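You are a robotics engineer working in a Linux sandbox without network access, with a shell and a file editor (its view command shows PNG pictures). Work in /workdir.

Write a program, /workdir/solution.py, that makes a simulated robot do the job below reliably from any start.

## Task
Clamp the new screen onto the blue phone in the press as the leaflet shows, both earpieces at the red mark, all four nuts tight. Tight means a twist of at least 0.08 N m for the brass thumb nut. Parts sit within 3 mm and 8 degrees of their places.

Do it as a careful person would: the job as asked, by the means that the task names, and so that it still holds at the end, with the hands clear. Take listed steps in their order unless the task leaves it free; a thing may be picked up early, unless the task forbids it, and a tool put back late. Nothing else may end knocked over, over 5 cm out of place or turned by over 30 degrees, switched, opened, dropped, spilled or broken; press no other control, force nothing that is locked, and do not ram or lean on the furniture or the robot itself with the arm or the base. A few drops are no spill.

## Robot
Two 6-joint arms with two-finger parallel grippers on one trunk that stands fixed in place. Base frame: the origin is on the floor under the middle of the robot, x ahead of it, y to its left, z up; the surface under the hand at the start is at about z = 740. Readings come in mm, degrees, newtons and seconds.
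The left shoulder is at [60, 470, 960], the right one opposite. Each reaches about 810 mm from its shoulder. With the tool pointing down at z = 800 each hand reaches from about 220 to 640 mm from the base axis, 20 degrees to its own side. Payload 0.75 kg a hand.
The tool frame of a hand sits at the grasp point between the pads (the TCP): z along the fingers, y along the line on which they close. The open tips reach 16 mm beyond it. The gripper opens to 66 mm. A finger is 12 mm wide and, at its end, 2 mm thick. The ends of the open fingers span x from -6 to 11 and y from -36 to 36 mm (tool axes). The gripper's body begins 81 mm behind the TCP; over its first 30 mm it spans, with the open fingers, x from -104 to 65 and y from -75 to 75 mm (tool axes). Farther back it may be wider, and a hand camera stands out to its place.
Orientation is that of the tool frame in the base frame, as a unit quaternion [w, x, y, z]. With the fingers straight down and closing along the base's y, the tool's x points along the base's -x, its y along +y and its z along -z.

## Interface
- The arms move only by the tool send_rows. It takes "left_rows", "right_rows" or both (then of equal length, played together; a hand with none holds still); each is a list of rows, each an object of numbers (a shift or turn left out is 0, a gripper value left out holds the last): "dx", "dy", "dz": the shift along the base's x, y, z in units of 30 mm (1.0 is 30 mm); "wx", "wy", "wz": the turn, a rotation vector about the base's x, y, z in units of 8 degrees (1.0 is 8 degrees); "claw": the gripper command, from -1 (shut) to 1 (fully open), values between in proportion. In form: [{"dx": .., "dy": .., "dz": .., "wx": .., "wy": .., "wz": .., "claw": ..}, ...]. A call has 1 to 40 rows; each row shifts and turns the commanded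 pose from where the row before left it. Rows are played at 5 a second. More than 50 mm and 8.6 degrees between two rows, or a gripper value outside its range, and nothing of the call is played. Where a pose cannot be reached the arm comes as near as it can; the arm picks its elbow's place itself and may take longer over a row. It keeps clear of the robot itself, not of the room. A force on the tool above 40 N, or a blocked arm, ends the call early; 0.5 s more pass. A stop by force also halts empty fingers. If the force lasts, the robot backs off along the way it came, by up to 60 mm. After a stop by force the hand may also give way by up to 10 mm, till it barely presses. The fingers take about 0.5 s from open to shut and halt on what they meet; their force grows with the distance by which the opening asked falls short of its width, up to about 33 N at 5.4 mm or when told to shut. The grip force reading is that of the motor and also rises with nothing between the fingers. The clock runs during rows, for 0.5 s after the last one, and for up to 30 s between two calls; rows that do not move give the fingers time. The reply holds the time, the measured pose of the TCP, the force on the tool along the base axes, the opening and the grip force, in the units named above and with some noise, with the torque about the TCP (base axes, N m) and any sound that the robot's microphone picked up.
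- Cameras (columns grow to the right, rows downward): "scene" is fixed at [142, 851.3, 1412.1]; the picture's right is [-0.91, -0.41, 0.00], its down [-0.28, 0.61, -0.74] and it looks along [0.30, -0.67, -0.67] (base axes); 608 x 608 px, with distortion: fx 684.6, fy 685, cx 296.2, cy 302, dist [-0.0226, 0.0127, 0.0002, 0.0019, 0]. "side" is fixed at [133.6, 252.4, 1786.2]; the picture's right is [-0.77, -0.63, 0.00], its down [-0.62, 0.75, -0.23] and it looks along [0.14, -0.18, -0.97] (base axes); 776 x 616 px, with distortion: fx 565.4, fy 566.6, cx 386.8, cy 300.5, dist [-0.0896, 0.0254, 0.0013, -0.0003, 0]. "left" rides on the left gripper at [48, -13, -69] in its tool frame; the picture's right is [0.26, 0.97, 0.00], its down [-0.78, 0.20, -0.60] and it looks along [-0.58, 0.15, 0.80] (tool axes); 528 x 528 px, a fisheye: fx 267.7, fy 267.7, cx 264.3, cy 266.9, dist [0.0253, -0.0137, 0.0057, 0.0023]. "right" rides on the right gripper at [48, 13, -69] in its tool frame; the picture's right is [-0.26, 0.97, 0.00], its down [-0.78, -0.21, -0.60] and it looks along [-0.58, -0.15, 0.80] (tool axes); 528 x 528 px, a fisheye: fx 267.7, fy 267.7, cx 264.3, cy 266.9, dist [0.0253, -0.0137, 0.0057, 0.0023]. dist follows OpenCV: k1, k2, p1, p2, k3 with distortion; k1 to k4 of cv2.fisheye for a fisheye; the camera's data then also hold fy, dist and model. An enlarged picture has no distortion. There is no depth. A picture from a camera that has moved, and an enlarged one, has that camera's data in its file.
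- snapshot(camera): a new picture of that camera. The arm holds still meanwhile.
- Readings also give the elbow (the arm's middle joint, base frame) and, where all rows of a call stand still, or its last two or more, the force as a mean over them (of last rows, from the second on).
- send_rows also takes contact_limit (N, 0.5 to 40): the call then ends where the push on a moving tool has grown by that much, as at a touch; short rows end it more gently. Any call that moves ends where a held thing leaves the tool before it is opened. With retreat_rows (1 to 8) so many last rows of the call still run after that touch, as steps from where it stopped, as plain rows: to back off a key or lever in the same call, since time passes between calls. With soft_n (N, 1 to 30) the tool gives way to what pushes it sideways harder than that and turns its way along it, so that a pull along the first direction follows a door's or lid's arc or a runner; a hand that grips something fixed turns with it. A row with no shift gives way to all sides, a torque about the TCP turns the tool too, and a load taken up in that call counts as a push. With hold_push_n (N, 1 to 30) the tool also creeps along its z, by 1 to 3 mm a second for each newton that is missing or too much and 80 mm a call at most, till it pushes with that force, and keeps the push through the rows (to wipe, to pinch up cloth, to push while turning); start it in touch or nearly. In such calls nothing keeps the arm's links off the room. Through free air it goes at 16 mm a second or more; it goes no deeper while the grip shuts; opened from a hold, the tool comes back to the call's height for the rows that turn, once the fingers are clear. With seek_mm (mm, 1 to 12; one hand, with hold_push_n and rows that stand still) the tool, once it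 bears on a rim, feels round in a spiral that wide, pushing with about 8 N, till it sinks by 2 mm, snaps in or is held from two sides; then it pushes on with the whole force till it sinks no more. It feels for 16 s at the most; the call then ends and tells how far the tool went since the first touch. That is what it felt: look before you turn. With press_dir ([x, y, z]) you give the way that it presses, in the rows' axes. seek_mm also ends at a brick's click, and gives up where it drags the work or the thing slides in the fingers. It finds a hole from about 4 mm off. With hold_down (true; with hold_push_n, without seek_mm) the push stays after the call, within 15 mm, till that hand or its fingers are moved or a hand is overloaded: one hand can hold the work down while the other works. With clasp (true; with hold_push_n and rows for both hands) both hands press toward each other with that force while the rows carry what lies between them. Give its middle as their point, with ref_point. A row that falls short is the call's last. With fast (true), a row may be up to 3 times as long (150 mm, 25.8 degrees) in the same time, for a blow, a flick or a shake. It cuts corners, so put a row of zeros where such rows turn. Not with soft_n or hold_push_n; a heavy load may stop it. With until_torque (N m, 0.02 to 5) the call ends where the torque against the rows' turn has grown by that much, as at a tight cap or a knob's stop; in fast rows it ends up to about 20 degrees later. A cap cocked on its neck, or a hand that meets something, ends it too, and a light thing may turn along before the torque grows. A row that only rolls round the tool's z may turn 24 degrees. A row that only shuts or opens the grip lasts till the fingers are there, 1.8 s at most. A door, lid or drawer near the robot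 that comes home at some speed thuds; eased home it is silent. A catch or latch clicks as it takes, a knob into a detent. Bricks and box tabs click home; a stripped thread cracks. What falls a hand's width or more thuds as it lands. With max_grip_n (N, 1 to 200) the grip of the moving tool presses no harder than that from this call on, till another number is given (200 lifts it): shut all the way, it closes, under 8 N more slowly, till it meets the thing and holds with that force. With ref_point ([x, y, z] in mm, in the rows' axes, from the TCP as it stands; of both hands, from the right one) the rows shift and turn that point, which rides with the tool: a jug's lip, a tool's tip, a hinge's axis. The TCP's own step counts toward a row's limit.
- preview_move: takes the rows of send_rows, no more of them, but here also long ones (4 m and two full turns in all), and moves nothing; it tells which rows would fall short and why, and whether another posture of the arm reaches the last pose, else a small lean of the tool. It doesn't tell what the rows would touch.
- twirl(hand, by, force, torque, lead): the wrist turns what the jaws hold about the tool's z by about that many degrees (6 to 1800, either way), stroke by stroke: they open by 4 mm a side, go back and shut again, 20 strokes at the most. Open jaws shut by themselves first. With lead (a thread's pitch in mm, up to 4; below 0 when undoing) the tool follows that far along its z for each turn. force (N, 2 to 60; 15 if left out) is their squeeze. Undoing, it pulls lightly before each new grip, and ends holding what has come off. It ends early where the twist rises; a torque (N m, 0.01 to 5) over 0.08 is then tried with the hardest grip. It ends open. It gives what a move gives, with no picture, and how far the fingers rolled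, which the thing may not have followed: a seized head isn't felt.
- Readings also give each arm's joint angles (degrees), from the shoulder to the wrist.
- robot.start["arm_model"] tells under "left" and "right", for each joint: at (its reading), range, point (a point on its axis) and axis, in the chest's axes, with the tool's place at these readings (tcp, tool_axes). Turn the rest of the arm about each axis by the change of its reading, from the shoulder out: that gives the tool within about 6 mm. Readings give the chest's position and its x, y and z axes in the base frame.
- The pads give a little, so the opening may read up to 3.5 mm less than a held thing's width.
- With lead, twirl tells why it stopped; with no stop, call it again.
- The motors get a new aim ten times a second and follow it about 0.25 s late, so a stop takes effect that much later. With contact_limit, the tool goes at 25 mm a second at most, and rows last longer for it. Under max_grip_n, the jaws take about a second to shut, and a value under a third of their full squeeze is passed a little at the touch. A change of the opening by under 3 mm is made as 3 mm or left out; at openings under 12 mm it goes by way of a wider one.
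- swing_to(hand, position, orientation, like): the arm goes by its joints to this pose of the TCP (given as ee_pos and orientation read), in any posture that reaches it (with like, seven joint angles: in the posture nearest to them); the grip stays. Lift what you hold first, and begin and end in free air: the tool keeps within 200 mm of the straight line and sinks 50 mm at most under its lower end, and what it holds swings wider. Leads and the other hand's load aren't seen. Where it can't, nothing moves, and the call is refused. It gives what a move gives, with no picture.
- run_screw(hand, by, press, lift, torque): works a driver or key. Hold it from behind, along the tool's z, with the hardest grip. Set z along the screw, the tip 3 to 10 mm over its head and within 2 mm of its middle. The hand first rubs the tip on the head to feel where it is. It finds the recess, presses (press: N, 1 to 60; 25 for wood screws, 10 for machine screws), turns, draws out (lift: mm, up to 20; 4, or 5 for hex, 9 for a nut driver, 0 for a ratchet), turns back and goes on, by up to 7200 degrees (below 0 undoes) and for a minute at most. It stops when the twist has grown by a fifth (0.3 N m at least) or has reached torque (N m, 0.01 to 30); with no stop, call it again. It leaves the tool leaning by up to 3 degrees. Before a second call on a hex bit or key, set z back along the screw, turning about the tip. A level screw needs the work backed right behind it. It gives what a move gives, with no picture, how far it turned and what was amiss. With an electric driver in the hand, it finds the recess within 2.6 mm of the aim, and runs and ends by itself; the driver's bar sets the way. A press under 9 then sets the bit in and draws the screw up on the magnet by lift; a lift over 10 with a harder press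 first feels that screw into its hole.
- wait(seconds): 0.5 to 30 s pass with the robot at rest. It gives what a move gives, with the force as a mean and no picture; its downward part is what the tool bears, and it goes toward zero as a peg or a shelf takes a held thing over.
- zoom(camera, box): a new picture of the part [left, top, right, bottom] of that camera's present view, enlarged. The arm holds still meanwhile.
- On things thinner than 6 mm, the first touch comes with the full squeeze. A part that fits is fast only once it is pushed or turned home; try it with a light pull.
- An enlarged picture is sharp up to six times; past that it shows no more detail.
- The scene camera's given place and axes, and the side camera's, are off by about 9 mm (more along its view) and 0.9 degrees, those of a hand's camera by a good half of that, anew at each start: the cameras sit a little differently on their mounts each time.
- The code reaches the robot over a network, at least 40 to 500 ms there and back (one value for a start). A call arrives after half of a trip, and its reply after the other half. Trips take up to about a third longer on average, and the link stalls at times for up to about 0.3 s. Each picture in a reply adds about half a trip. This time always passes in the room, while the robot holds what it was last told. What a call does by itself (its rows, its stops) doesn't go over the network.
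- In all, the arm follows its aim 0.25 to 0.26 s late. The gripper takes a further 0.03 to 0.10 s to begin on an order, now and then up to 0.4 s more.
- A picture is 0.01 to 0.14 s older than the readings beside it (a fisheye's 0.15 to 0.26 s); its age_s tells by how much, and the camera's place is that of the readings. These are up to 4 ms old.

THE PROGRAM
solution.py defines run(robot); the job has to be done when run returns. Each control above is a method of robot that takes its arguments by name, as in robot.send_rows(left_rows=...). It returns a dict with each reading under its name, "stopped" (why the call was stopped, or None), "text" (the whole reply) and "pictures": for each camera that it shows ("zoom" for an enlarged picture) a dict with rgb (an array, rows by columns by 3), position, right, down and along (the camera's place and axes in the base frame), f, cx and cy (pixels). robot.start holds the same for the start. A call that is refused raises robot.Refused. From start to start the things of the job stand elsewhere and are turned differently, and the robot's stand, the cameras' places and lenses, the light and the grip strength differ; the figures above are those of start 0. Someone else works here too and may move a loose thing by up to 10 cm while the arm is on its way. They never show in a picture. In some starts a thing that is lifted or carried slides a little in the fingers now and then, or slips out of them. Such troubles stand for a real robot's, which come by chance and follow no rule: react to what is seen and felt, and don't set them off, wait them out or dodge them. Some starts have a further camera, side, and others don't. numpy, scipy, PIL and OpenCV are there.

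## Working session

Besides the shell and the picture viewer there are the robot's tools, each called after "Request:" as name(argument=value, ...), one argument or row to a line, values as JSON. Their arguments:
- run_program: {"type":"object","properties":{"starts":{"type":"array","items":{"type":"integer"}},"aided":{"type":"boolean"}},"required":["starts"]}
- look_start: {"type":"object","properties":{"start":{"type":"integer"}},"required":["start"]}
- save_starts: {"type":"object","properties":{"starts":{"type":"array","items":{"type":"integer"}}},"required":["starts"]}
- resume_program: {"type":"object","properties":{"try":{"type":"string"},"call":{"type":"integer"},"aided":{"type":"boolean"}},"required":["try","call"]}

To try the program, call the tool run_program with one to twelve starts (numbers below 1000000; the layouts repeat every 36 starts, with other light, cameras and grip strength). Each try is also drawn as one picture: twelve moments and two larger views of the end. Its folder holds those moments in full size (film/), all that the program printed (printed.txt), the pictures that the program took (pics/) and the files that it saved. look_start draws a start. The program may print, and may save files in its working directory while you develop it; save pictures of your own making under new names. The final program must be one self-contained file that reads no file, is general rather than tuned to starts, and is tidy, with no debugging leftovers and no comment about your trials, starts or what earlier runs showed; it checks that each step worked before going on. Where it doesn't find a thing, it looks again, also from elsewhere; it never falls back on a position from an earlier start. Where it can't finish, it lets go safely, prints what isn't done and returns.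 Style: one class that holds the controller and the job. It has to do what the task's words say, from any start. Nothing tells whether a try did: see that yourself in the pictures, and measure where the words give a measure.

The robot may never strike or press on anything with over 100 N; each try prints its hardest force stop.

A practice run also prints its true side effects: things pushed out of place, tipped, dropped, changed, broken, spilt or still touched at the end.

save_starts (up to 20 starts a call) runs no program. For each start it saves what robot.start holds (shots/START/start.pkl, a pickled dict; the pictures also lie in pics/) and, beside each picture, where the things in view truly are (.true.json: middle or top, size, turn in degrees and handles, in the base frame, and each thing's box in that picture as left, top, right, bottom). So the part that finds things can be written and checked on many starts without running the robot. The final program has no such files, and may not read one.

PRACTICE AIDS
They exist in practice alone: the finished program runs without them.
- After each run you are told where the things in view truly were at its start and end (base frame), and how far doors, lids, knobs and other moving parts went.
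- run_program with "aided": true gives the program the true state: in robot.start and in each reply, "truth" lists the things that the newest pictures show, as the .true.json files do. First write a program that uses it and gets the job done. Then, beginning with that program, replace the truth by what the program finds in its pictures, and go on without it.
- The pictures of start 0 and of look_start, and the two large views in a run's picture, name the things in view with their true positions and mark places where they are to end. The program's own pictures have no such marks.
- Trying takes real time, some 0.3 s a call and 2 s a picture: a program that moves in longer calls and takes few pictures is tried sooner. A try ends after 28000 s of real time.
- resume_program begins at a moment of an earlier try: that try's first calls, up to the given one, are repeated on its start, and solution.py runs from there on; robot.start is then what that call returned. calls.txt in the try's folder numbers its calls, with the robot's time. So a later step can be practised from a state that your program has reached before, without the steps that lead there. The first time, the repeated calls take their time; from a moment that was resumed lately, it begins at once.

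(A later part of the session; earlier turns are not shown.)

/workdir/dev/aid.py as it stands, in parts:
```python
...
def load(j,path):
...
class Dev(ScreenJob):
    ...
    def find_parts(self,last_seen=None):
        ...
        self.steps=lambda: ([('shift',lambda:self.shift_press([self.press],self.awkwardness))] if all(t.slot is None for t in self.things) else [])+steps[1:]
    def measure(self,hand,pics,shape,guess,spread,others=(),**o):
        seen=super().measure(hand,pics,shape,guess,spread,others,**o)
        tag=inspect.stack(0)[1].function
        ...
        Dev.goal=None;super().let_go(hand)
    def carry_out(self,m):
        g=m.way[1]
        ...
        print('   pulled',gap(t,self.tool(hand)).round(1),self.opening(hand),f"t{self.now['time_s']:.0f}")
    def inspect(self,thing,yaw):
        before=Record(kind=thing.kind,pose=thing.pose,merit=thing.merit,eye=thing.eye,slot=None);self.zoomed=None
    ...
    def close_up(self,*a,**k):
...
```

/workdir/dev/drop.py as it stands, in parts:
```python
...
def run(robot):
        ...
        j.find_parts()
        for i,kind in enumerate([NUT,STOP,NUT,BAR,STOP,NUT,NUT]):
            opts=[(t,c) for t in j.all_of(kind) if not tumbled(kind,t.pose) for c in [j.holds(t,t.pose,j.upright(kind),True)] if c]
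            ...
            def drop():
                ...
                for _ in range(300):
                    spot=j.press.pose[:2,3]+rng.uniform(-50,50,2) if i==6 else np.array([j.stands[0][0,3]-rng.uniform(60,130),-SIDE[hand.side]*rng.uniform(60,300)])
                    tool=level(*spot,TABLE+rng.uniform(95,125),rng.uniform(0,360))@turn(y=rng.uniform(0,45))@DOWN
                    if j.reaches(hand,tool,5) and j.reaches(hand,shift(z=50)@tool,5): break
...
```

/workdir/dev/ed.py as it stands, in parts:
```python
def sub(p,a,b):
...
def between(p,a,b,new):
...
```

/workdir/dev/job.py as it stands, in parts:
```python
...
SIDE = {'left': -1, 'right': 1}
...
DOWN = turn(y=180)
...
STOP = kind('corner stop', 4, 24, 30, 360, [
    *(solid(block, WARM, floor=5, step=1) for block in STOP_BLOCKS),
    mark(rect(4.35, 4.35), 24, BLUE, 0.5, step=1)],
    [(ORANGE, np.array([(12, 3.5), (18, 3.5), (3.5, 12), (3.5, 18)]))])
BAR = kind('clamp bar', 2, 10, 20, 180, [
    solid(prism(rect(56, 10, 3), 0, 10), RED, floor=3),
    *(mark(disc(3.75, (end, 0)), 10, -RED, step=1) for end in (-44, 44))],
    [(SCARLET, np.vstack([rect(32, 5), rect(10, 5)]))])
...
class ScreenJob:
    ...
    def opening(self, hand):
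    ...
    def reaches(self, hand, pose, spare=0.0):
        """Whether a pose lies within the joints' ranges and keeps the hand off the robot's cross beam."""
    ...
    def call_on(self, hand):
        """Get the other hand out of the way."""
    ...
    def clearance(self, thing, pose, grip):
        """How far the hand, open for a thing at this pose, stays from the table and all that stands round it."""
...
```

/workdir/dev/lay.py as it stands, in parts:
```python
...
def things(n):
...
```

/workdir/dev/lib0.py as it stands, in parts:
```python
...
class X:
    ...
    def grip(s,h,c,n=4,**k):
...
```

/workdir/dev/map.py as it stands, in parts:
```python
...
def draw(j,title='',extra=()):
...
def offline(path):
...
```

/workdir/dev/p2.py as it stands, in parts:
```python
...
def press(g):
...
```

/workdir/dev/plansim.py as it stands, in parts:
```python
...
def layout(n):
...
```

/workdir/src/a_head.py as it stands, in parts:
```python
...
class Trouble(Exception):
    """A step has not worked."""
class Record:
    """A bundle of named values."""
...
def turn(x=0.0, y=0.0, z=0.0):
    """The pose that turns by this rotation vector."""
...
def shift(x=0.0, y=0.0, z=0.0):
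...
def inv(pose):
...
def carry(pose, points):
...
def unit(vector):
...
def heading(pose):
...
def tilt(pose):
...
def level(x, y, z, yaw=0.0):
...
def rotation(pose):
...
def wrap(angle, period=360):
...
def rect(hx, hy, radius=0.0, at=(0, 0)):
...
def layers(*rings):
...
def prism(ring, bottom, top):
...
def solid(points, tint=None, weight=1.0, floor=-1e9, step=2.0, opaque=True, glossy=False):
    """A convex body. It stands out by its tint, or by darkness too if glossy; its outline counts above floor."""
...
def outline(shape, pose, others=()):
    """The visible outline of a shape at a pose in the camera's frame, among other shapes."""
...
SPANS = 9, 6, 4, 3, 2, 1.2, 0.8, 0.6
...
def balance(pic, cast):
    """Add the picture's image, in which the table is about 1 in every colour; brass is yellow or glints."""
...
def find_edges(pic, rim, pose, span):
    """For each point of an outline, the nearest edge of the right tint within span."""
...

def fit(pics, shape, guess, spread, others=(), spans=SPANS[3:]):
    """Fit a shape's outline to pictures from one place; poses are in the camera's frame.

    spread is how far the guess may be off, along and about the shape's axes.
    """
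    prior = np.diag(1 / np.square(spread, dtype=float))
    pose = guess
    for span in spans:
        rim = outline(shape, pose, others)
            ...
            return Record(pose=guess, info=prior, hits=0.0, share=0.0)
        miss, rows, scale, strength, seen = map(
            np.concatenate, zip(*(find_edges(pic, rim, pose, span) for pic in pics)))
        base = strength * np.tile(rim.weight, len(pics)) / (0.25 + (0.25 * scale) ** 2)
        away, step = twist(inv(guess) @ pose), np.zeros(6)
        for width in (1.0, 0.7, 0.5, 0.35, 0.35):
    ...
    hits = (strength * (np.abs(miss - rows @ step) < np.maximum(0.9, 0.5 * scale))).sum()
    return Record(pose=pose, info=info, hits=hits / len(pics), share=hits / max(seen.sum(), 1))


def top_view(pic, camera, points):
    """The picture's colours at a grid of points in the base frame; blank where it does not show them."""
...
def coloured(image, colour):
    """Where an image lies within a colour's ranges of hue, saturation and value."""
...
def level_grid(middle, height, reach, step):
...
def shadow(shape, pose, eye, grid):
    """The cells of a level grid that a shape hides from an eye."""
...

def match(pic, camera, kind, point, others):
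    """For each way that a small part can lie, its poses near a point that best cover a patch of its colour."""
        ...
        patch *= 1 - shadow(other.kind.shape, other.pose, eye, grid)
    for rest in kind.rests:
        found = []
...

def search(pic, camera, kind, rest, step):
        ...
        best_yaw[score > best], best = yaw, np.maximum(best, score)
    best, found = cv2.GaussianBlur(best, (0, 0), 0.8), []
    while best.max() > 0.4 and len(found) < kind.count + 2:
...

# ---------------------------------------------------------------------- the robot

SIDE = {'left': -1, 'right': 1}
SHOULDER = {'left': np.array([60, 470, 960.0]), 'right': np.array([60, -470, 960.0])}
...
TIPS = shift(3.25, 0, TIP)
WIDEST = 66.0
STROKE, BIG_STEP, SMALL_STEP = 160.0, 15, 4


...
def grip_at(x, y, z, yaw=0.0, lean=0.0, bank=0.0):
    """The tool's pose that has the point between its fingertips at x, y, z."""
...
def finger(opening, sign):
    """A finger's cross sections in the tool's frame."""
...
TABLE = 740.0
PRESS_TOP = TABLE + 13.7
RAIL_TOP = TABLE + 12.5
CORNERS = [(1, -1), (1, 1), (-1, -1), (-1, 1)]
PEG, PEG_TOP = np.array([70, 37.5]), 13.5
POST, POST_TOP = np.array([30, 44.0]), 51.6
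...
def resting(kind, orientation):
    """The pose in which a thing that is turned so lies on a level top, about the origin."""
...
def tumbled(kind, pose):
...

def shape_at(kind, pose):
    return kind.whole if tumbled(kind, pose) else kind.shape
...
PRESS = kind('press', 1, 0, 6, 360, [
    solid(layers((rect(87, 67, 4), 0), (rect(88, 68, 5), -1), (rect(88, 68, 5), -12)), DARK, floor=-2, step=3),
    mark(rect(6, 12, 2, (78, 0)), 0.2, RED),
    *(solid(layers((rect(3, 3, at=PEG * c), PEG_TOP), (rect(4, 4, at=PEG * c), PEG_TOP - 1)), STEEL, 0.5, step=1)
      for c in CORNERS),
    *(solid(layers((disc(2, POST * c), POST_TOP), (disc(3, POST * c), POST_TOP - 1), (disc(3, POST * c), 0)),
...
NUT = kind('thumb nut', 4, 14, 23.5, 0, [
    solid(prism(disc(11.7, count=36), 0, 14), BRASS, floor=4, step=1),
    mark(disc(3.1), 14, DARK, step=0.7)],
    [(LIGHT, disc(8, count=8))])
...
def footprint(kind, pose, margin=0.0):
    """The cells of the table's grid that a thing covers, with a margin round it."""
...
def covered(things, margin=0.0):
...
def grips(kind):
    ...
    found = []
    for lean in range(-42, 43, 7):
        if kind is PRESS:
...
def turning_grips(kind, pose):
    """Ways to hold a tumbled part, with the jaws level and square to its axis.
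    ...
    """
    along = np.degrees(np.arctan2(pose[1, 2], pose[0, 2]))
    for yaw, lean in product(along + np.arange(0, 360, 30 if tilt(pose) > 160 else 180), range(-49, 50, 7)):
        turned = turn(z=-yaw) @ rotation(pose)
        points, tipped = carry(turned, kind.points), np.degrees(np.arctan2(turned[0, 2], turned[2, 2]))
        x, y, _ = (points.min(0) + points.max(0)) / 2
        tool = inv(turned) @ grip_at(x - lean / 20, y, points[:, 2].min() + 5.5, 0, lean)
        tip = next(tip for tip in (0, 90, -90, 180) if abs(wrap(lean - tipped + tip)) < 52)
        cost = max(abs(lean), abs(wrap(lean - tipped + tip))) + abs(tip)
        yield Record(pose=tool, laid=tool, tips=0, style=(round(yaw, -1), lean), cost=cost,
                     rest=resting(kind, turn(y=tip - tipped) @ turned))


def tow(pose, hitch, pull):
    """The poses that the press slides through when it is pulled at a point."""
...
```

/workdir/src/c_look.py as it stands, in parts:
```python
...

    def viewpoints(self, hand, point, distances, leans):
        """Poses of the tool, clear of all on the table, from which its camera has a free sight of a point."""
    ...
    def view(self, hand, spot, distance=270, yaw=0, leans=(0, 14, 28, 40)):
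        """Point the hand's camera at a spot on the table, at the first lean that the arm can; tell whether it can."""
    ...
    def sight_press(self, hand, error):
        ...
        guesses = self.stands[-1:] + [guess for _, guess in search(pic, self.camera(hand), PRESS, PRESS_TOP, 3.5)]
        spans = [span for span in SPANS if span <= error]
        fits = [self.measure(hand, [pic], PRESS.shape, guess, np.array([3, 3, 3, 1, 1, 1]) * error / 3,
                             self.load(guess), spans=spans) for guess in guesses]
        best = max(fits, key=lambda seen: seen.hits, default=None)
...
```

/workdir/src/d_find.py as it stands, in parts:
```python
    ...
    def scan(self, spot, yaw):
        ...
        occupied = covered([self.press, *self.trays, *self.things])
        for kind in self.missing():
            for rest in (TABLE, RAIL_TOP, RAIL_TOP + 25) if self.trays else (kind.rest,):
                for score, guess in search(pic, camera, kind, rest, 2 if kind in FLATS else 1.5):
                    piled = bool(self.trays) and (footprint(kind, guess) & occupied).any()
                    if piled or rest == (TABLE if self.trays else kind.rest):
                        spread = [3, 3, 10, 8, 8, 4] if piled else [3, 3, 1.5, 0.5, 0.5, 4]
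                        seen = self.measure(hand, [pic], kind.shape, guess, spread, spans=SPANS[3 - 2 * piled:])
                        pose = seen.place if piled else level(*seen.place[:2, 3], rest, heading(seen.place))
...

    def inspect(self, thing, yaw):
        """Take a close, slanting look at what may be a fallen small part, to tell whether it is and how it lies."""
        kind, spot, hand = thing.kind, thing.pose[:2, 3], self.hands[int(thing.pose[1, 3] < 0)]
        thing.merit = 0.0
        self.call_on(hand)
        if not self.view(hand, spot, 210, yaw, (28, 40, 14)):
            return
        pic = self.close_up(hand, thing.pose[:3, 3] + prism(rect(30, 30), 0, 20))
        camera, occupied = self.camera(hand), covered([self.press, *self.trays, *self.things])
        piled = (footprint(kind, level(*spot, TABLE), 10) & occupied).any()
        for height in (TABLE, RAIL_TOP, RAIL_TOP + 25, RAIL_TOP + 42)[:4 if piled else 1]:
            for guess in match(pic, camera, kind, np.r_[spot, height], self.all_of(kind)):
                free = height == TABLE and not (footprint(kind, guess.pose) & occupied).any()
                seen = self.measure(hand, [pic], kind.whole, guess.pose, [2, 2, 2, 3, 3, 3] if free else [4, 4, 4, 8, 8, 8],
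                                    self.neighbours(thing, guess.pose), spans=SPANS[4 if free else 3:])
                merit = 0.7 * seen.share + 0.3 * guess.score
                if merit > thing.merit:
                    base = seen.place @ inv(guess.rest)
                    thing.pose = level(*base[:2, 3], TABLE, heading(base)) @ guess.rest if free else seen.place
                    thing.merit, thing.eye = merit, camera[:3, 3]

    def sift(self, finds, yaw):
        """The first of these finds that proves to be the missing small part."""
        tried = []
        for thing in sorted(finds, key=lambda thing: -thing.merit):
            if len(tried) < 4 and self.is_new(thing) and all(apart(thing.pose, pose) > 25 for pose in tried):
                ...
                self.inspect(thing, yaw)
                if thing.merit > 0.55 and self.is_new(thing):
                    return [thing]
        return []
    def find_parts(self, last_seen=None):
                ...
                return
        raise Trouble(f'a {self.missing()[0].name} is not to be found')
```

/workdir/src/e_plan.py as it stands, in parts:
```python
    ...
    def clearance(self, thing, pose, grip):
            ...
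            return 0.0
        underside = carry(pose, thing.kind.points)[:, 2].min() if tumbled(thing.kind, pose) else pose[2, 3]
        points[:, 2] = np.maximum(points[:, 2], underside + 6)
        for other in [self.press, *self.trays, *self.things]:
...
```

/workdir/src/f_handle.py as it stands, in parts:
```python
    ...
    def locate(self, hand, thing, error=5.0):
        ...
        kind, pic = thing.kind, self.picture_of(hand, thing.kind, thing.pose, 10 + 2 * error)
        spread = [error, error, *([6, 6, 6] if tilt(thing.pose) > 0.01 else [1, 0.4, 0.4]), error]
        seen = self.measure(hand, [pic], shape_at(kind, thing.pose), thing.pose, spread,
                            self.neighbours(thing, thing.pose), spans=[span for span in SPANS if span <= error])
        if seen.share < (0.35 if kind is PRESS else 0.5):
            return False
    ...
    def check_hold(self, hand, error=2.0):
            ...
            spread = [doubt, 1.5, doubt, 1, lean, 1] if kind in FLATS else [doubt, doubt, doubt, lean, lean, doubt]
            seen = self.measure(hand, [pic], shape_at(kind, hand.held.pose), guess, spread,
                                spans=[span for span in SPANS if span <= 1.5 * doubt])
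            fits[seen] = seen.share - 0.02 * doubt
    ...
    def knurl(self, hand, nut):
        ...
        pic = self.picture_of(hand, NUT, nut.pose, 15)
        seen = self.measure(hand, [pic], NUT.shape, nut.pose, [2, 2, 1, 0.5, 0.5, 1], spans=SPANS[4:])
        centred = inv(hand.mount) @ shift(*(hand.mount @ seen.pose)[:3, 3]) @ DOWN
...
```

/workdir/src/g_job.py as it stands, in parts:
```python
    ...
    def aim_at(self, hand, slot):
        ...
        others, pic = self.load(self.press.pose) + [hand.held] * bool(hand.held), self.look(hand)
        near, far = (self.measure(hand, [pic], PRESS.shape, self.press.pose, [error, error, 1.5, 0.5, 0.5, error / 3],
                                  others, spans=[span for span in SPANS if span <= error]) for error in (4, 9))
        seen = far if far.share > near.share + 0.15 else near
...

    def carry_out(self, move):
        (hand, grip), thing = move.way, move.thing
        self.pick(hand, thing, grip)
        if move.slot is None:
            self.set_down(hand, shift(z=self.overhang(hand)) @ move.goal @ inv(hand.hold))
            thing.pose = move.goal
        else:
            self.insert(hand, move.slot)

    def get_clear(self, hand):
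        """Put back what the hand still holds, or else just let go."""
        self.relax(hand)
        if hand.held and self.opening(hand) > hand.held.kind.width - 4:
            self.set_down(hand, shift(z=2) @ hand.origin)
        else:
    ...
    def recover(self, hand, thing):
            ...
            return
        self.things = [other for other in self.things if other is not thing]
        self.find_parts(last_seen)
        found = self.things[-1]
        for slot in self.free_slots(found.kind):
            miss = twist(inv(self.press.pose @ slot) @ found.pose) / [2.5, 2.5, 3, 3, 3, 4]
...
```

```bash
cd /workdir && cp -r src src_052 && PYTHONPATH=dev python3 - <<'E'
from ed import *
sub('a_head.py','''def fit(pics, shape, guess, spread, others=(), spans=SPANS[3:]):
    """Fit a shape's outline to pictures from one place; poses are in the camera's frame.

    spread is how far the guess may be off, along and about the shape's axes.
    """
    prior = np.diag(1 / np.square(spread, dtype=float))
    pose = guess
''','''def fit(pic, shape, guess, prior, others, spans):
    """Fit a shape's outline to a picture, from a guess with this prior weight; poses are in the camera's frame."""
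    pose = guess
''')
sub('a_head.py','''        miss, rows, scale, strength, seen = map(
            np.concatenate, zip(*(find_edges(pic, rim, pose, span) for pic in pics)))
        base = strength * np.tile(rim.weight, len(pics)) / (0.25 + (0.25 * scale) ** 2)
''','''        miss, rows, scale, strength, seen = find_edges(pic, rim, pose, span)
        base = strength * rim.weight / (0.25 + (0.25 * scale) ** 2)
''')
sub('a_head.py','hits=hits / len(pics), share','hits=hits, share')
between('a_head.py','def match(pic, camera, kind, point, others):','    for rest in kind.rests:','''def patches_of(pic, camera, kind, grid, others):
    """Where a small part's colour shows in a level grid, apart from the others that are known."""
    patch = np.float32(coloured(top_view(pic, camera, grid), kind.colour))
    for other in others:
        patch *= 1 - shadow(other.kind.shape, other.pose, camera[:3, 3], grid)
    return patch


def peaks(scores, count, spacing):
    """The best cells of a map of scores."""
    while scores.max() > 0.4 and count:
        i, j = np.unravel_index(scores.argmax(), scores.shape)
        yield scores[i, j], (i, j)
        cv2.circle(scores, (int(j), int(i)), spacing, 0, -1)
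        count -= 1


def blobs(pic, camera, kind, others):
    """Poses on the table where a patch of a small part's colour and size shows, with their scores."""
    grid = level_grid(camera[:2, 3], TABLE + kind.height / 2, 290, 2)
    radius = np.hypot(*np.mgrid[-34:35:2, -34:35:2])
    inside, around = radius < 8, (radius > 28) & (radius < 34)
    scores = cv2.filter2D(patches_of(pic, camera, kind, grid, others), -1, inside / inside.sum() - 2 * around / around.sum())
    return [(score, level(*grid[cell][:2], TABLE) @ resting(kind, np.eye(4))) for score, cell in peaks(scores, 3, 10)]


def match(pic, camera, kind, point, others):
    """For each way that a small part can lie, its poses near a point that best cover a patch of its colour."""
    grid, eye = level_grid(point, point[2], 45, 0.5), camera[:3, 3]
    patch = patches_of(pic, camera, kind, grid, others)
''')
between('a_head.py','    best, found = cv2.GaussianBlur(best','\n\n# ---------------------------------------------------------------------- the robot','''    return [(score, level(*grid[cell][:2], rest, best_yaw[cell]))
            for score, cell in peaks(cv2.GaussianBlur(best, (0, 0), 0.8), kind.count + 2, int(20 / step))]
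''')
between('a_head.py','    along = np.degrees(np.arctan2(pose[1, 2]','\n\ndef tow','''    along = np.degrees(np.arctan2(pose[1, 2], pose[0, 2]))
    for yaw, lean in product(along + np.arange(0, 360, 30 if tilt(pose) > 160 else 180), LEANS):
        turned = turn(z=-yaw) @ rotation(pose)
        points, tipped = carry(turned, kind.points), np.degrees(np.arctan2(turned[0, 2], turned[2, 2]))
        x, y, _ = (points.min(0) + points.max(0)) / 2
        tool = inv(turned) @ grip_at(x - lean / 20, y, points[:, 2].min() + 6, 0, lean)
        tip = next(tip for tip in (0, 90, -90, 180) if abs(wrap(lean - tipped + tip)) < LEANS[-1] + 14)
        wanted = wrap(lean - tipped + tip)
        later = np.clip(wanted, LEANS[0], LEANS[-1])
        yield Record(pose=tool, laid=tool, tips=0, style=(round(yaw, -1), lean),
                     cost=max(abs(lean), abs(later)) + 2 * abs(wanted - later) + abs(tip),
                     rest=resting(kind, turn(y=later - lean) @ turned))
''')
sub('a_head.py','    for lean in range(-42, 43, 7):','    for lean in LEANS:')
sub('a_head.py','WIDEST = 66.0\n','WIDEST = 66.0\nLEANS = range(-42, 43, 7)\n')
sub('a_head.py','''def shape_at(kind, pose):''','''def middle(kind, pose):
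    return carry(pose, kind.points).mean(0)


def underside(kind, pose):
    return carry(pose, kind.points)[:, 2].min()


def shape_at(kind, pose):''')
between('c_look.py','    def measure(self','    def viewpoints','''    def measure(self, hand, pic, shape, guess, spread, others=(), span=3):
        """Fit a shape whose outline may be off by span from a guess; place is where it is found.

        spread is how far the guess may be off, along and about level axes at its heading.
        """
        camera = self.camera(hand)
        others = [([solid(layers(*finger(self.opening(hand), sign))) for sign in (-1, 1)], inv(hand.mount)),
                  *((other.kind.shape, inv(camera) @ other.pose) for other in others)]
        weights = np.kron(np.eye(2), (turn(z=-heading(guess)) @ guess)[:3, :3]) / np.array(spread)[:, None]
        seen = fit(pic, shape, inv(camera) @ guess, weights.T @ weights, others, [less for less in SPANS if less <= span])
        seen.place = camera @ seen.pose
        return seen

''')
sub('c_look.py','''        spans = [span for span in SPANS if span <= error]
        fits = [self.measure(hand, [pic], PRESS.shape, guess, np.array([3, 3, 3, 1, 1, 1]) * error / 3,
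                             self.load(guess), spans=spans) for guess in guesses]''','''        spread = np.array([3, 3, 3, 1, 1, 1]) * error / 3
        fits = [self.measure(hand, pic, PRESS.shape, guess, spread, self.load(guess), error) for guess in guesses]''')
sub('d_find.py','''        for kind in self.missing():
            for rest in''','''        for kind in self.missing():
            if self.trays and kind.rests:
                found += [Record(kind=kind, pose=pose, merit=score, slot=None, eye=camera[:3, 3])
                          for score, pose in blobs(pic, camera, kind, self.all_of(kind))]
            for rest in''')
sub('d_find.py',"self.measure(hand, [pic], kind.shape, guess, spread, spans=SPANS[3 - 2 * piled:])","self.measure(hand, pic, kind.shape, guess, spread, span=6 if piled else 3)")
between('d_find.py','    def inspect(self','    def sift','''    def inspect(self, thing, yaw):
        """Take a close, slanting look at what may be a fallen small part, to tell whether it is and how it lies."""
        kind, hand, eye = thing.kind, self.hands[int(thing.pose[1, 3] < 0)], thing.eye
        sight, occupied = unit(middle(kind, thing.pose) - eye), covered([self.press, *self.trays, *self.things])
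        spots = [np.r_[(eye + sight * (height + kind.height / 2 - eye[2]) / sight[2])[:2], height] for height in LEDGES]
        spots = [spot for spot in spots if spot[2] == TABLE or (footprint(kind, shift(*spot), 10) & occupied).any()]
        thing.merit = 0.0
        self.call_on(hand)
        if not self.view(hand, spots[0][:2], 210, yaw, (28, 40, 14)):
            return
        pic = self.close_up(hand, np.vstack([spot + prism(rect(25, 25), 0, 20) for spot in spots]))
        camera = self.camera(hand)
        for spot in spots:
            for guess in match(pic, camera, kind, spot, self.all_of(kind)):
                free = spot[2] == TABLE and not (footprint(kind, guess.pose) & occupied).any()
                seen = self.measure(hand, pic, kind.whole, guess.pose, [2, 2, 2, 3, 3, 3] if free else [4, 4, 4, 8, 8, 8],
                                    self.neighbours(thing, guess.pose), 2 if free else 3)
                astray = np.linalg.norm(np.cross(middle(kind, seen.place) - eye, sight))
                merit = 0.7 * seen.share + 0.3 * guess.score - 0.02 * max(0, astray - 8)
                if merit > thing.merit:
                    base = seen.place @ inv(guess.rest)
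                    thing.pose = level(*base[:2, 3], TABLE, heading(base)) @ guess.rest if free else seen.place
                    thing.merit, thing.eye = merit, camera[:3, 3]

''')
sub('d_find.py',"for rest in (TABLE, RAIL_TOP, RAIL_TOP + 25) if self.trays","for rest in LEDGES[:3] if self.trays")
sub('a_head.py',"RAIL_TOP = TABLE + 12.5\n","RAIL_TOP = TABLE + 12.5\nLEDGES = TABLE, RAIL_TOP, RAIL_TOP + 25, RAIL_TOP + 42\n")
sub('d_find.py','''        raise Trouble(f'a {self.missing()[0].name} is not to be found')
''','''        raise Trouble(f'a {self.missing()[0].name} is not to be found')

    def find_again(self, thing, last_seen):
        self.things = [other for other in self.things if other is not thing]
        self.find_parts(last_seen)
        return self.things[-1]
''')
sub('e_plan.py','''        underside = carry(pose, thing.kind.points)[:, 2].min() if tumbled(thing.kind, pose) else pose[2, 3]
        points[:, 2] = np.maximum(points[:, 2], underside + 6)''','''        points[:, 2] = np.maximum(points[:, 2], 6 + (underside(thing.kind, pose) if thing.kind.rests else pose[2, 3]))''')
between('f_handle.py','        spread = [error, error, *([6, 6, 6]','        if seen.share < (0.35','''        loose = [1, 0.4, 0.4] if tilt(thing.pose) < 0.01 else [2, 2, 2] if underside(kind, thing.pose) < TABLE + 0.01 else [6] * 3
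        seen = self.measure(hand, pic, shape_at(kind, thing.pose), thing.pose, [error, error, *loose, error],
                            self.neighbours(thing, thing.pose), error)
''')
sub('f_handle.py','''self.measure(hand, [pic], shape_at(kind, hand.held.pose), guess, spread,
                                spans=[span for span in SPANS if span <= 1.5 * doubt])''','''self.measure(hand, pic, shape_at(kind, hand.held.pose), guess, spread, span=1.5 * doubt)''')
sub('f_handle.py',"self.measure(hand, [pic], NUT.shape, nut.pose, [2, 2, 1, 0.5, 0.5, 1], spans=SPANS[4:])","self.measure(hand, pic, NUT.shape, nut.pose, [2, 2, 1, 0.5, 0.5, 1], span=2)")
sub('g_job.py','''(self.measure(hand, [pic], PRESS.shape, self.press.pose, [error, error, 1.5, 0.5, 0.5, error / 3],
                                  others, spans=[span for span in SPANS if span <= error]) for error in (4, 9))''','''(self.measure(hand, pic, PRESS.shape, self.press.pose, [error, error, 1.5, 0.5, 0.5, error / 3],
                                  others, error) for error in (4, 9))''')
between('g_job.py','    def carry_out(self','    def get_clear','''    def carry_out(self, move):
        (hand, grip), thing = move.way, move.thing
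        fallen = tumbled(thing.kind, thing.pose)
        self.pick(hand, thing, grip)
        if move.slot is not None:
            self.insert(hand, move.slot)
            return
        tool = move.goal @ (grip.laid if fallen else inv(hand.hold))
        self.set_down(hand, shift(z=TABLE - min(underside(thing.kind, tool @ hand.hold), (tool @ TIPS)[2, 3])) @ tool)
        thing.pose = move.goal
        if fallen:
            self.find_again(thing, move.goal)

''')
sub('g_job.py','''        self.things = [other for other in self.things if other is not thing]
        self.find_parts(last_seen)
        found = self.things[-1]
''','''        found = self.find_again(thing, last_seen)
''')
E
grep -n "\[pic\]\|spans" src/*.py dev/aid.py; cat dev/ed.py dev/full.py; grep -n "def flat" -A2 src/a_head.py; grep -n "middle" src/*.py
```

```text
src/a_head.py:281:def fit(pic, shape, guess, prior, others, spans):
src/a_head.py:284:    for span in spans:
def sub(p,a,b):
    p='/workdir/src/'+p if '/' not in p else p
    s=open(p).read();assert a in s,(p,a);open(p,'w').write(s.replace(a,b))
def between(p,a,b,new):
    p='/workdir/src/'+p if '/' not in p else p
    s=open(p).read();i=s.index(a);k=s.index(b,i) if b else len(s);open(p,'w').write(s[:i]+new+s[k:])
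import sys; sys.path.insert(0,'/workdir/dev')
from aid import *
def run(robot):
    j=Dev(robot)
    #RESUME
    try: j.work()
    except Exception:
        import traceback;traceback.print_exc(file=sys.stdout)
    print('END t',j.now['time_s'],'calls',j.calls,'cpu',round(time.process_time()),'rss',resource.getrusage(0).ru_maxrss>>10)
    print('\n'*3000)
508:def flat(thickness, tint, *marks):
509-    return [solid(prism(FLAT, 0, thickness), tint, floor=thickness - 0.5), *marks]
510-
src/a_head.py:4:said otherwise. A part's frame lies in the middle of its underside, the press's in the middle
src/a_head.py:144:    return Record(points=points, middle=points.mean(0), faces=hull.equations, edges=np.array(edges),
src/a_head.py:165:    out *= np.sign(((points - body.middle) * out).sum(1))[:, None]
src/a_head.py:313:def level_grid(middle, height, reach, step):
src/a_head.py:315:    return np.stack(np.broadcast_arrays(middle[0] + run[:, None], middle[1] + run, height), -1)
src/a_head.py:535:def middle(kind, pose):
src/c_look.py:18:        middle = np.clip((low + high) / 2, half, size - half)
src/c_look.py:19:        frame = [int(v) for v in (*(middle - half), *(middle + half))]
src/d_find.py:42:        sight, occupied = unit(middle(kind, thing.pose) - eye), covered([self.press, *self.trays, *self.things])
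src/d_find.py:56:                astray = np.linalg.norm(np.cross(middle(kind, seen.place) - eye, sight))
```

```bash
cd /workdir && sed -i 's/def middle(kind/def centroid(kind/; s/middle(kind,/centroid(kind,/' src/a_head.py src/d_find.py && python3 - <<'E'
import cv2,numpy as np
ims=[cv2.resize(cv2.imread(f'runs/052_start{a}/fits/{b:03d}.jpg'),(480,480)) for a,b in [(8,75),(11,14),(17,25),(17,37),(11,29),(4,49)]]
cv2.imwrite('/tmp/a.png',np.vstack([np.hstack(ims[:3]),np.hstack(ims[3:])]))
E
```

```text
(no output)
```

View /tmp/a.png

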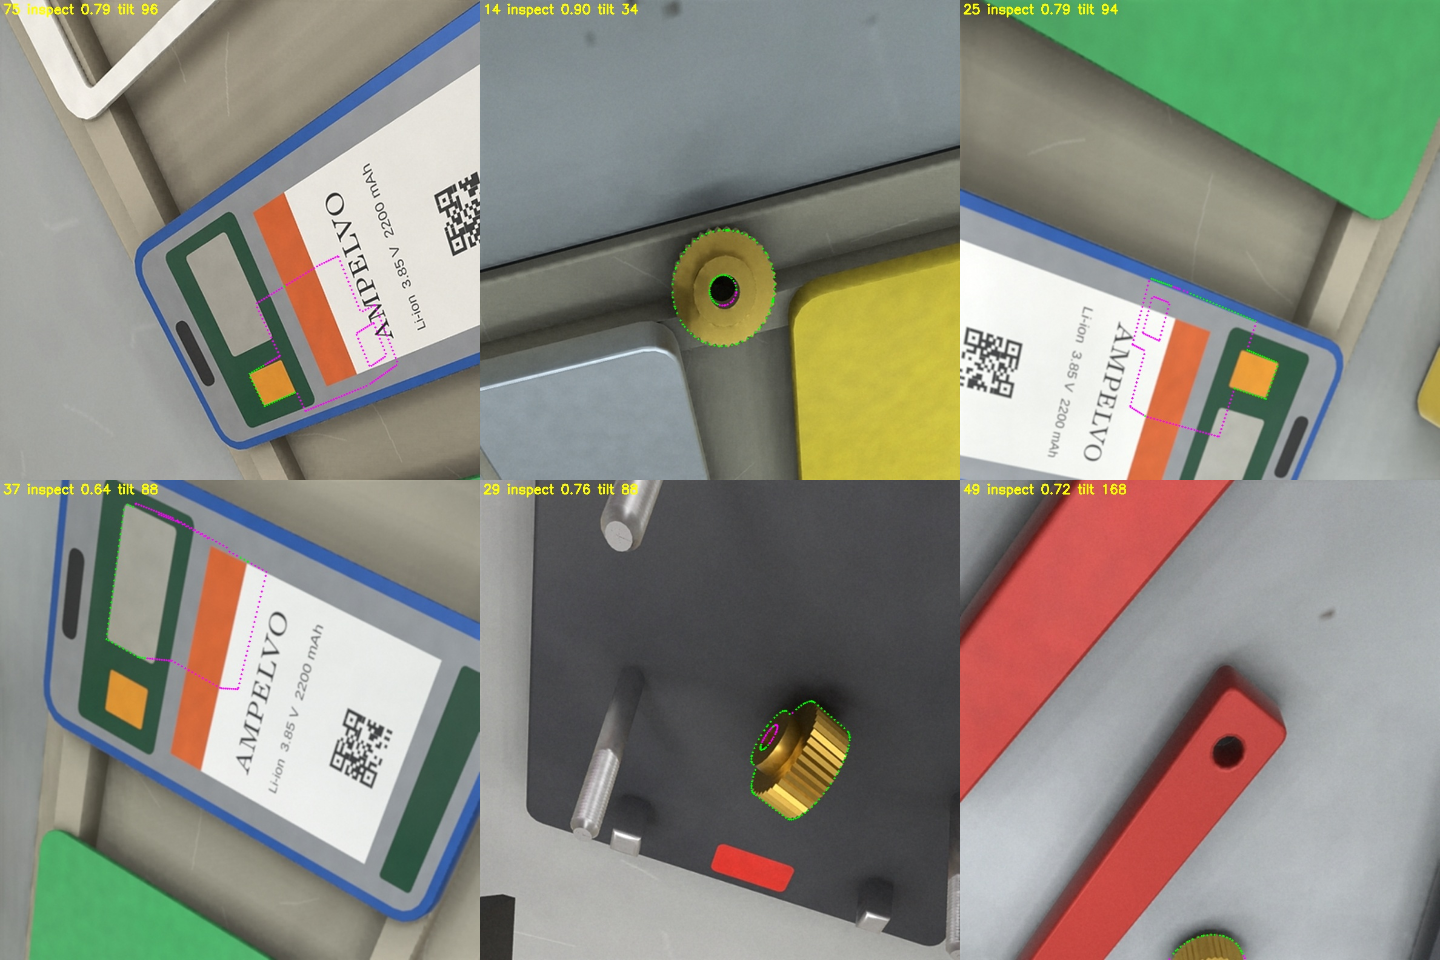

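```bash
cd /workdir && PYTHONPATH=dev python3 - <<'E'
from ed import *
sub('d_find.py','''                merit = 0.7 * seen.share + 0.3 * guess.score - 0.02 * max(0, astray - 8)
''','''                share = min(seen.share, 1.25 * seen.hits / len(outline(kind.whole, seen.pose).points))
                merit = 0.7 * share + 0.3 * guess.score - 0.02 * max(0, astray - 8)
''')
p='/workdir/dev/aid.py'
sub(p,'''    def measure(self,hand,pics,shape,guess,spread,others=(),**o):
        seen=super().measure(hand,pics,shape,guess,spread,others,**o)''','''    def measure(self,hand,pic,shape,guess,spread,others=(),span=3):
        seen=super().measure(hand,pic,shape,guess,spread,others,span);pics=[pic]''')
sub('/workdir/dev/drop.py','''spot=j.press.pose[:2,3]+rng.uniform(-50,50,2) if i==6 else np.array([j.stands[0][0,3]-rng.uniform(60,130),-SIDE[hand.side]*rng.uniform(60,300)])
                    tool=level(*spot,TABLE+rng.uniform(95,125),rng.uniform(0,360))@turn(y=rng.uniform(0,45))@DOWN''','''a=rng.uniform(0,0.7) if i<6 else 1;spot=(1-a)*thing.pose[:2,3]+a*j.press.pose[:2,3]+rng.uniform(-30,30,2)
                    tool=level(*spot,TABLE+(rng.uniform(55,110) if a<0.3 else 115),rng.uniform(0,360))@turn(y=rng.uniform(0,35))@DOWN''')
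sub('/workdir/dev/drop.py',"[NUT,STOP,NUT,BAR,STOP,NUT,NUT]","[NUT,STOP,NUT,BAR,STOP,NUT,NUT,STOP]")
E
python3 dev/build.py && python3 - <<'E'
import sys,glob,time; sys.path.insert(0,'/workdir/dev')
from map import *
# replay recorded inspections with the new code
for r,ns in (('8',[3,7,15,24,31,43,52,75,84,127]),('17',[25,37]),('11',[14,29]),('4',[49])):
  for n in ns:
    j=offline(f'/workdir/runs/052_start{r}/i{n:03d}.pkl');t=j.before
    hand=j.hands[int(t.pose[1,3]<0)];pic=balance(j.zoomed,hand.cast)
    j.call_on=lambda h:None;j.view=lambda *a:True;j.close_up=lambda *a:pic
    t0=time.time();j.inspect(t,0);print(r,n,t.kind.name,round(t.merit,2),t.pose[:3,3].round(),round(tilt(t.pose)),round(time.time()-t0,1))
E
```

```text
8 3 thumb nut 0.34 [ 340. -173.  787.] 83 1.0
8 7 corner stop 0.48 [288. 165. 787.] 87 2.3
8 15 corner stop 0.82 [351. 125. 761.] 90 0.5
8 24 corner stop 0.7 [330. 117. 761.] 90 0.5
8 31 thumb nut 0.42 [ 277. -216.  754.] 88 1.0
8 43 thumb nut 0.0 [ 301. -263.  808.] 105 0.9
8 52 thumb nut 0.92 [ 276. -219.  752.] 90 0.2
8 75 corner stop 0.27 [452. 259. 740.] 1 2.2
8 84 thumb nut 0.85 [ 446. -164.  752.] 90 0.2
8 127 thumb nut 0.28 [ 383. -176.  777.] 168 0.9
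17 25 corner stop 0.54 [626. 407. 769.] 63 2.2
17 37 corner stop 0.23 [643. 394. 764.] 103 2.3
11 14 thumb nut 0.89 [ 465. -225.  748.] 32 1.0
11 29 thumb nut 0.81 [456.  42. 768.] 89 1.1
4 49 thumb nut 0.0 [353. -71. 742.] 1 1.0
```

```bash
cd /workdir && PYTHONPATH=dev python3 - <<'E'
from ed import *
sub('d_find.py','''astray = np.linalg.norm(np.cross(centroid(kind, seen.place) - eye, sight))''','''astray = 0 if free else np.linalg.norm(np.cross(centroid(kind, seen.place) - eye, sight))''')
sub('d_find.py','''                if thing.merit > 0.55 and self.is_new(thing):
                    return''','''                if thing.merit > 0.62 and self.is_new(thing):
                    return''')
E
python3 dev/build.py && timeout 500 python3 dev/rightsim.py 0 24 && cp dev/drop.py solution.py
```

```text
0 thumb nut rest 2 at [ 285. -137.]: [ nut r 113 lean 42>42 tips 5.0 to [ 360. -196.] tilt 6] cpu 22
1 thumb nut rest 2 at [ 404. -302.]: [ nut r 113 lean 42>42 tips 5.0 to [ 344. -195.] tilt 6] cpu 20
2 corner stop rest 2 at [295. 372.]: [stop l 109 lean 42>42 tips 10.5 to [357. 160.] tilt 6] cpu 7
3 thumb nut rest 1 at [413. -46.]: [ nut l 42 lean 21>17 tips 4.3 to [330. 210.] tilt 0] cpu 19
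4 thumb nut rest 3 at [ 436. -244.]: [ nut r 354 lean 42>42 tips 10.2 to [ 303. -201.] tilt 96] [ nut r 132 lean 42>42 tips 5.7 to [ 391. -241.] tilt 12] cpu 25
5 corner stop rest 4 at [427. 254.]: [stop l 109 lean 42>42 tips 10.5 to [362. 192.] tilt 6] cpu 5
6 thumb nut rest 2 at [333.  30.]: [ nut l 234 lean 0>0 tips 6.0 to [352. 195.] tilt 90] [ nut l 110 lean 42>42 tips 5.0 to [344. 210.] tilt 6] cpu 21
7 thumb nut rest 2 at [ 414. -238.]: [ nut r 133 lean 42>42 tips 5.0 to [ 359. -225.] tilt 6] cpu 17
8 corner stop rest 2 at [429. 313.]: [stop l 133 lean 42>42 tips 10.5 to [365. 198.] tilt 6] cpu 6
9 thumb nut rest 3 at [ 287. -204.]: [ nut r 355 lean 42>42 tips 10.2 to [ 363. -216.] tilt 96] [ nut r 133 lean 42>42 tips 5.7 to [ 344. -210.] tilt 12] cpu 21
10 thumb nut rest 3 at [ 334. -102.]: [ nut r 354 lean 42>42 tips 10.2 to [ 375. -188.] tilt 96] [ nut r 135 lean 42>42 tips 5.7 to [ 374. -179.] tilt 12] cpu 22
11 corner stop rest 1 at [282. 372.]: [stop l 247 lean 0>0 tips 6.0 to [363. 228.] tilt 90] [stop l 111 lean 42>42 tips 10.5 to [330. 260.] tilt 6] cpu 15
12 thumb nut rest 1 at [ 438. -164.]: FAIL cpu 0
13 thumb nut rest 3 at [357. -23.]: [ nut l 354 lean 42>42 tips 10.2 to [372. 189.] tilt 96] [ nut l 132 lean 42>42 tips 5.7 to [389. 194.] tilt 12] cpu 25
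14 corner stop rest 4 at [317. 282.]: [stop l 240 lean 0>0 tips 6.0 to [351. 261.] tilt 90] [stop l 111 lean 42>42 tips 10.5 to [362. 273.] tilt 6] cpu 14
15 thumb nut rest 3 at [ 398. -104.]: [ nut r 354 lean 42>42 tips 10.2 to [ 348. -201.] tilt 96] [ nut r 132 lean 42>42 tips 5.7 to [ 344. -209.] tilt 12] cpu 27
16 thumb nut rest 2 at [ 323. -162.]: [ nut r 108 lean 42>42 tips 5.0 to [ 344. -195.] tilt 6] cpu 13
17 corner stop rest 4 at [389. 451.]: [stop l 109 lean 42>42 tips 10.5 to [347. 162.] tilt 6] cpu 7
18 thumb nut rest 2 at [ 399. -171.]: [ nut r 111 lean 42>42 tips 5.0 to [ 374. -180.] tilt 6] cpu 17
19 thumb nut rest 2 at [ 423. -403.]: FAIL cpu 0
20 corner stop rest 2 at [420.  40.]: [stop l 113 lean 42>42 tips 10.5 to [335. 213.] tilt 6] cpu 6
21 thumb nut rest 3 at [ 287. -353.]: [ nut r 355 lean 42>42 tips 10.2 to [ 363. -216.] tilt 96] [ nut r 133 lean 42>42 tips 5.7 to [ 359. -225.] tilt 12] cpu 21
22 thumb nut rest 2 at [393. -95.]: [ nut l 108 lean 42>42 tips 5.0 to [360. 181.] tilt 6] cpu 21
23 corner stop rest 3 at [291.  42.]: [stop l 234 lean 0>0 tips 6.0 to [336. 157.] tilt 90] [stop l 109 lean 42>42 tips 10.5 to [334. 240.] tilt 6] cpu 18
```

```bash
cd /workdir && cat dev/plansim.py | head -60 && python3 - <<'E'
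import sys;sys.path.insert(0,'/workdir/dev')
from plansim import *
from map import draw
ims=[]
for n in (12,19):
    j=layout(n%14);rng=np.random.default_rng(n);kind=[NUT,STOP][n%3==2]
    th=j.all_of(kind)[rng.integers(4)];r=rng.integers(1,len(kind.rests))
    th.pose=level(*th.pose[:2,3],TABLE,rng.uniform(0,360))@kind.rests[r]
    print(n,th.pose[:3,2],[(g.style,round(j.clearance(th,th.pose,g.pose),1),[int(j.reaches(h,th.pose@g.pose,5)) for h in j.hands]) for g in turning_grips(kind,th.pose)])
    ims.append(draw(j,str(n),[(NUT,th.pose)]))
cv2.imwrite('/tmp/a.png',np.hstack(ims))
E
```

```text
"""Planner-only runs on real and on made-up layouts."""
import sys,glob,time;sys.path.insert(0,'/workdir/dev')
from map import *
RUNS=['045_start0','045_start2']+[f'049_start{k}' for k in (1,3,4,5,6,8,9,10,11,12,13,16)]
class Sim(ScreenJob):
    def make(s,m):
        g=m.way[1];s.log.append(f"{m.thing.kind.name.split()[-1][:4]}{m.way[0].side[0].upper()}{m.cost:.0f}"+('' if m.slot is not None else '>')+(f'/{g.lean:.0f}' if getattr(g,'lean',0)>20 else ''))
        s.worst=max(s.worst,m.cost)
        m.thing.slot=m.slot;m.thing.pose=s.press.pose@m.slot if m.slot is not None else shift(*s.rng.normal(0,1.5,2))@m.goal
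    def attempt(s,hand,thing,step,*a):
        if thing is s.press:
            P=a[0].path[-1];P=level(*P[:2,3]+s.rng.normal(0,4,2),PRESS_TOP,heading(P)+s.rng.normal(0,2.5));s.stands.append(P);s.press.pose=P
            for t in s.things:
                if t.slot is not None: t.pose=P@t.slot
            s.log.append(f'PULL{hand.side[0]}({P[0,3]:.0f},{P[1,3]:.0f},{heading(P):.0f})')
        else: thing.slot=level(*thing.slot[:2,3],THREAD_END);thing.pose=s.press.pose@thing.slot
def layout(n):
    rng=np.random.default_rng(n);r=RUNS[n%len(RUNS)]
    j=Sim(Record(start={}));load(j,min(glob.glob(f'/workdir/runs/{r}/c*.pkl'),key=lambda f:int(f.split('/c')[-1][:-4])))
    j.rng=rng;j.log=[];j.worst=0;j.failures=Counter();j.stands=j.stands[:1]
    j.bare|=covered([j.press,*j.trays,*j.things],15)
    if n<len(RUNS): return j
    front=GRID[np.argmax(j.table()[:,120]),0,0];P=j.press.pose
    c=np.array([rng.uniform(415,572),rng.uniform(-45,115)]);d=np.rint((c-P[:2,3])/CELL).astype(int)
    j.bare=np.roll(j.bare,d,(0,1));front+=d[0]*CELL
    j.bare[GRID[...,0]<185]=False
    j.press.pose=j.stands[0]=level(*c,PRESS_TOP,rng.uniform(-10,10)+180*(rng.random()<.15))
    while True:
        j.trays=[];flats=[]
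        for s,ks in((1,FLATS[:3]),(-1,FLATS[3:])):
            T=level(c[0]+rng.uniform(25,95),c[1]+s*rng.uniform(205,275),RAIL_TOP,rng.uniform(-16,16))
            for k,y in zip(ks,(86,0,-86)):
                p=T@shift(y=y);flats.append(Record(kind=k,pose=p,slot=None));j.trays.append(Record(kind=TRAY,pose=p))
        if not (covered(j.trays)&covered([j.press],6)).any(): break
    j.things=flats;j.bare|=covered([j.press,*j.trays],20);tab=j.table()
    for k,(y0,y1) in[(BAR,(-420,110))]*2+[(STOP,(-90,380))]*4+[(NUT,(-400,0))]*4:
        while True:
            t=Record(kind=k,pose=level(rng.uniform(max(front,200)+20,c[0]+10),c[1]+rng.uniform(y0,y1),TABLE,rng.uniform(-180,180)),slot=None)
            if tab[footprint(k,t.pose,5)].all() and not (footprint(k,t.pose,22)&covered([j.press,*j.trays,*j.things])).any(): break
        j.things.append(t)
    return j
def one(n):
    j=layout(n);t=time.process_time();P=j.press.pose;res='ok';im=draw(j,str(n))
    try:
        j.shift_press([j.press],j.awkwardness)
        for _,s in j.steps()[1:]: s()
    except Trouble as e: res='FAIL '+str(e)
    cv2.imwrite(f'/tmp/sim{n}.png',np.hstack([im,draw(j)]))
    d=apart(j.press.pose,j.stands[0])
    return f"{n} {res} ({P[0,3]:.0f},{P[1,3]:.0f},{heading(P):.0f}) moves {len(j.log)} worst {j.worst:.0f} back {d:.0f} cpu {time.process_time()-t:.0f}: "+' '.join(l for l in j.log if 'v' in sys.argv or 'PULL' in l or '>' in l or '/' in l)
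if __name__=='__main__':
    from multiprocessing import Pool
    N=[]
    for a in sys.argv[1].split(','): N+=range(int(a.split('-')[0]),int(a.split('-')[-1])+1)
    with Pool(2) as p:
        for r in p.imap(one,N): print(r,flush=True)
12 [ 0.58 -0.2   0.79] [((np.float64(-20.0), -42), 9.0, [0, 1]), ((np.float64(-20.0), -35), 9.0, [0, 1]), ((np.float64(-20.0), -28), 9.0, [0, 1]), ((np.float64(-20.0), -21), 9.0, [0, 1]), ((np.float64(-20.0), -14), 9.0, [0, 1]), ((np.float64(-20.0), -7), 9.0, [0, 1]), ((np.float64(-20.0), 0), 9.0, [0, 1]), ((np.float64(-20.0), 7), 9.0, [0, 1]), ((np.float64(-20.0), 14), 9.0, [0, 1]), ((np.float64(-20.0), 21), 9.0, [0, 1]), ((np.float64(-20.0), 28), 9.0, [0, 1]), ((np.float64(-20.0), 35), 9.0, [0, 1]), ((np.float64(-20.0), 42), np.float64(-1.4), [0, 1]), ((np.float64(160.0), -42), 9.0, [0, 1]), ((np.float64(160.0), -35), 9.0, [0, 1]), ((np.float64(160.0), -28), 9.0, [0, 1]), ((np.float64(160.0), -21), 9.0, [0, 1]), ((np.float64(160.0), -14), 9.0, [0, 1]), ((np.float64(160.0), -7), 9.0, [0, 1]), ((np.float64(160.0), 0), 9.0, [0, 1]), ((np.float64(160.0), 7), 9.0, [0, 1]), ((np.float64(160.0), 14), 9.0, [0, 1]), ((np.float64(160.0), 21), 9.0, [0, 1]), ((np.float64(160.0), 28), 9.0, [0, 1]), ((np.float64(160.0), 35), 9.0, [0, 1]), ((np.float64(160.0), 42), 9.0, [0, 1])]
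19 [ 0.89 -0.45  0.  ] [((np.float64(-30.0), -42), 9.0, [0, 1]), ((np.float64(-30.0), -35), 9.0, [0, 1]), ((np.float64(-30.0), -28), 9.0, [0, 1]), ((np.float64(-30.0), -21), 9.0, [0, 1]), ((np.float64(-30.0), -14), 9.0, [0, 1]), ((np.float64(-30.0), -7), 9.0, [0, 1]), ((np.float64(-30.0), 0), 9.0, [0, 1]), ((np.float64(-30.0), 7), 9.0, [0, 1]), ((np.float64(-30.0), 14), 9.0, [0, 1]), ((np.float64(-30.0), 21), 9.0, [0, 1]), ((np.float64(-30.0), 28), 9.0, [0, 1]), ((np.float64(-30.0), 35), 9.0, [0, 1]), ((np.float64(-30.0), 42), 9.0, [0, 1]), ((np.float64(150.0), -42), 9.0, [0, 1]), ((np.float64(150.0), -35), 9.0, [0, 1]), ((np.float64(150.0), -28), 9.0, [0, 1]), ((np.float64(150.0), -21), 9.0, [0, 1]), ((np.float64(150.0), -14), 9.0, [0, 1]), ((np.float64(150.0), -7), 9.0, [0, 1]), ((np.float64(150.0), 0), 9.0, [0, 1]), ((np.float64(150.0), 7), 9.0, [0, 1]), ((np.float64(150.0), 14), 9.0, [0, 1]), ((np.float64(150.0), 21), 9.0, [0, 1]), ((np.float64(150.0), 28), 9.0, [0, 1]), ((np.float64(150.0), 35), 9.0, [0, 1]), ((np.float64(150.0), 42), np.float64(3.0), [0, 1])]
```

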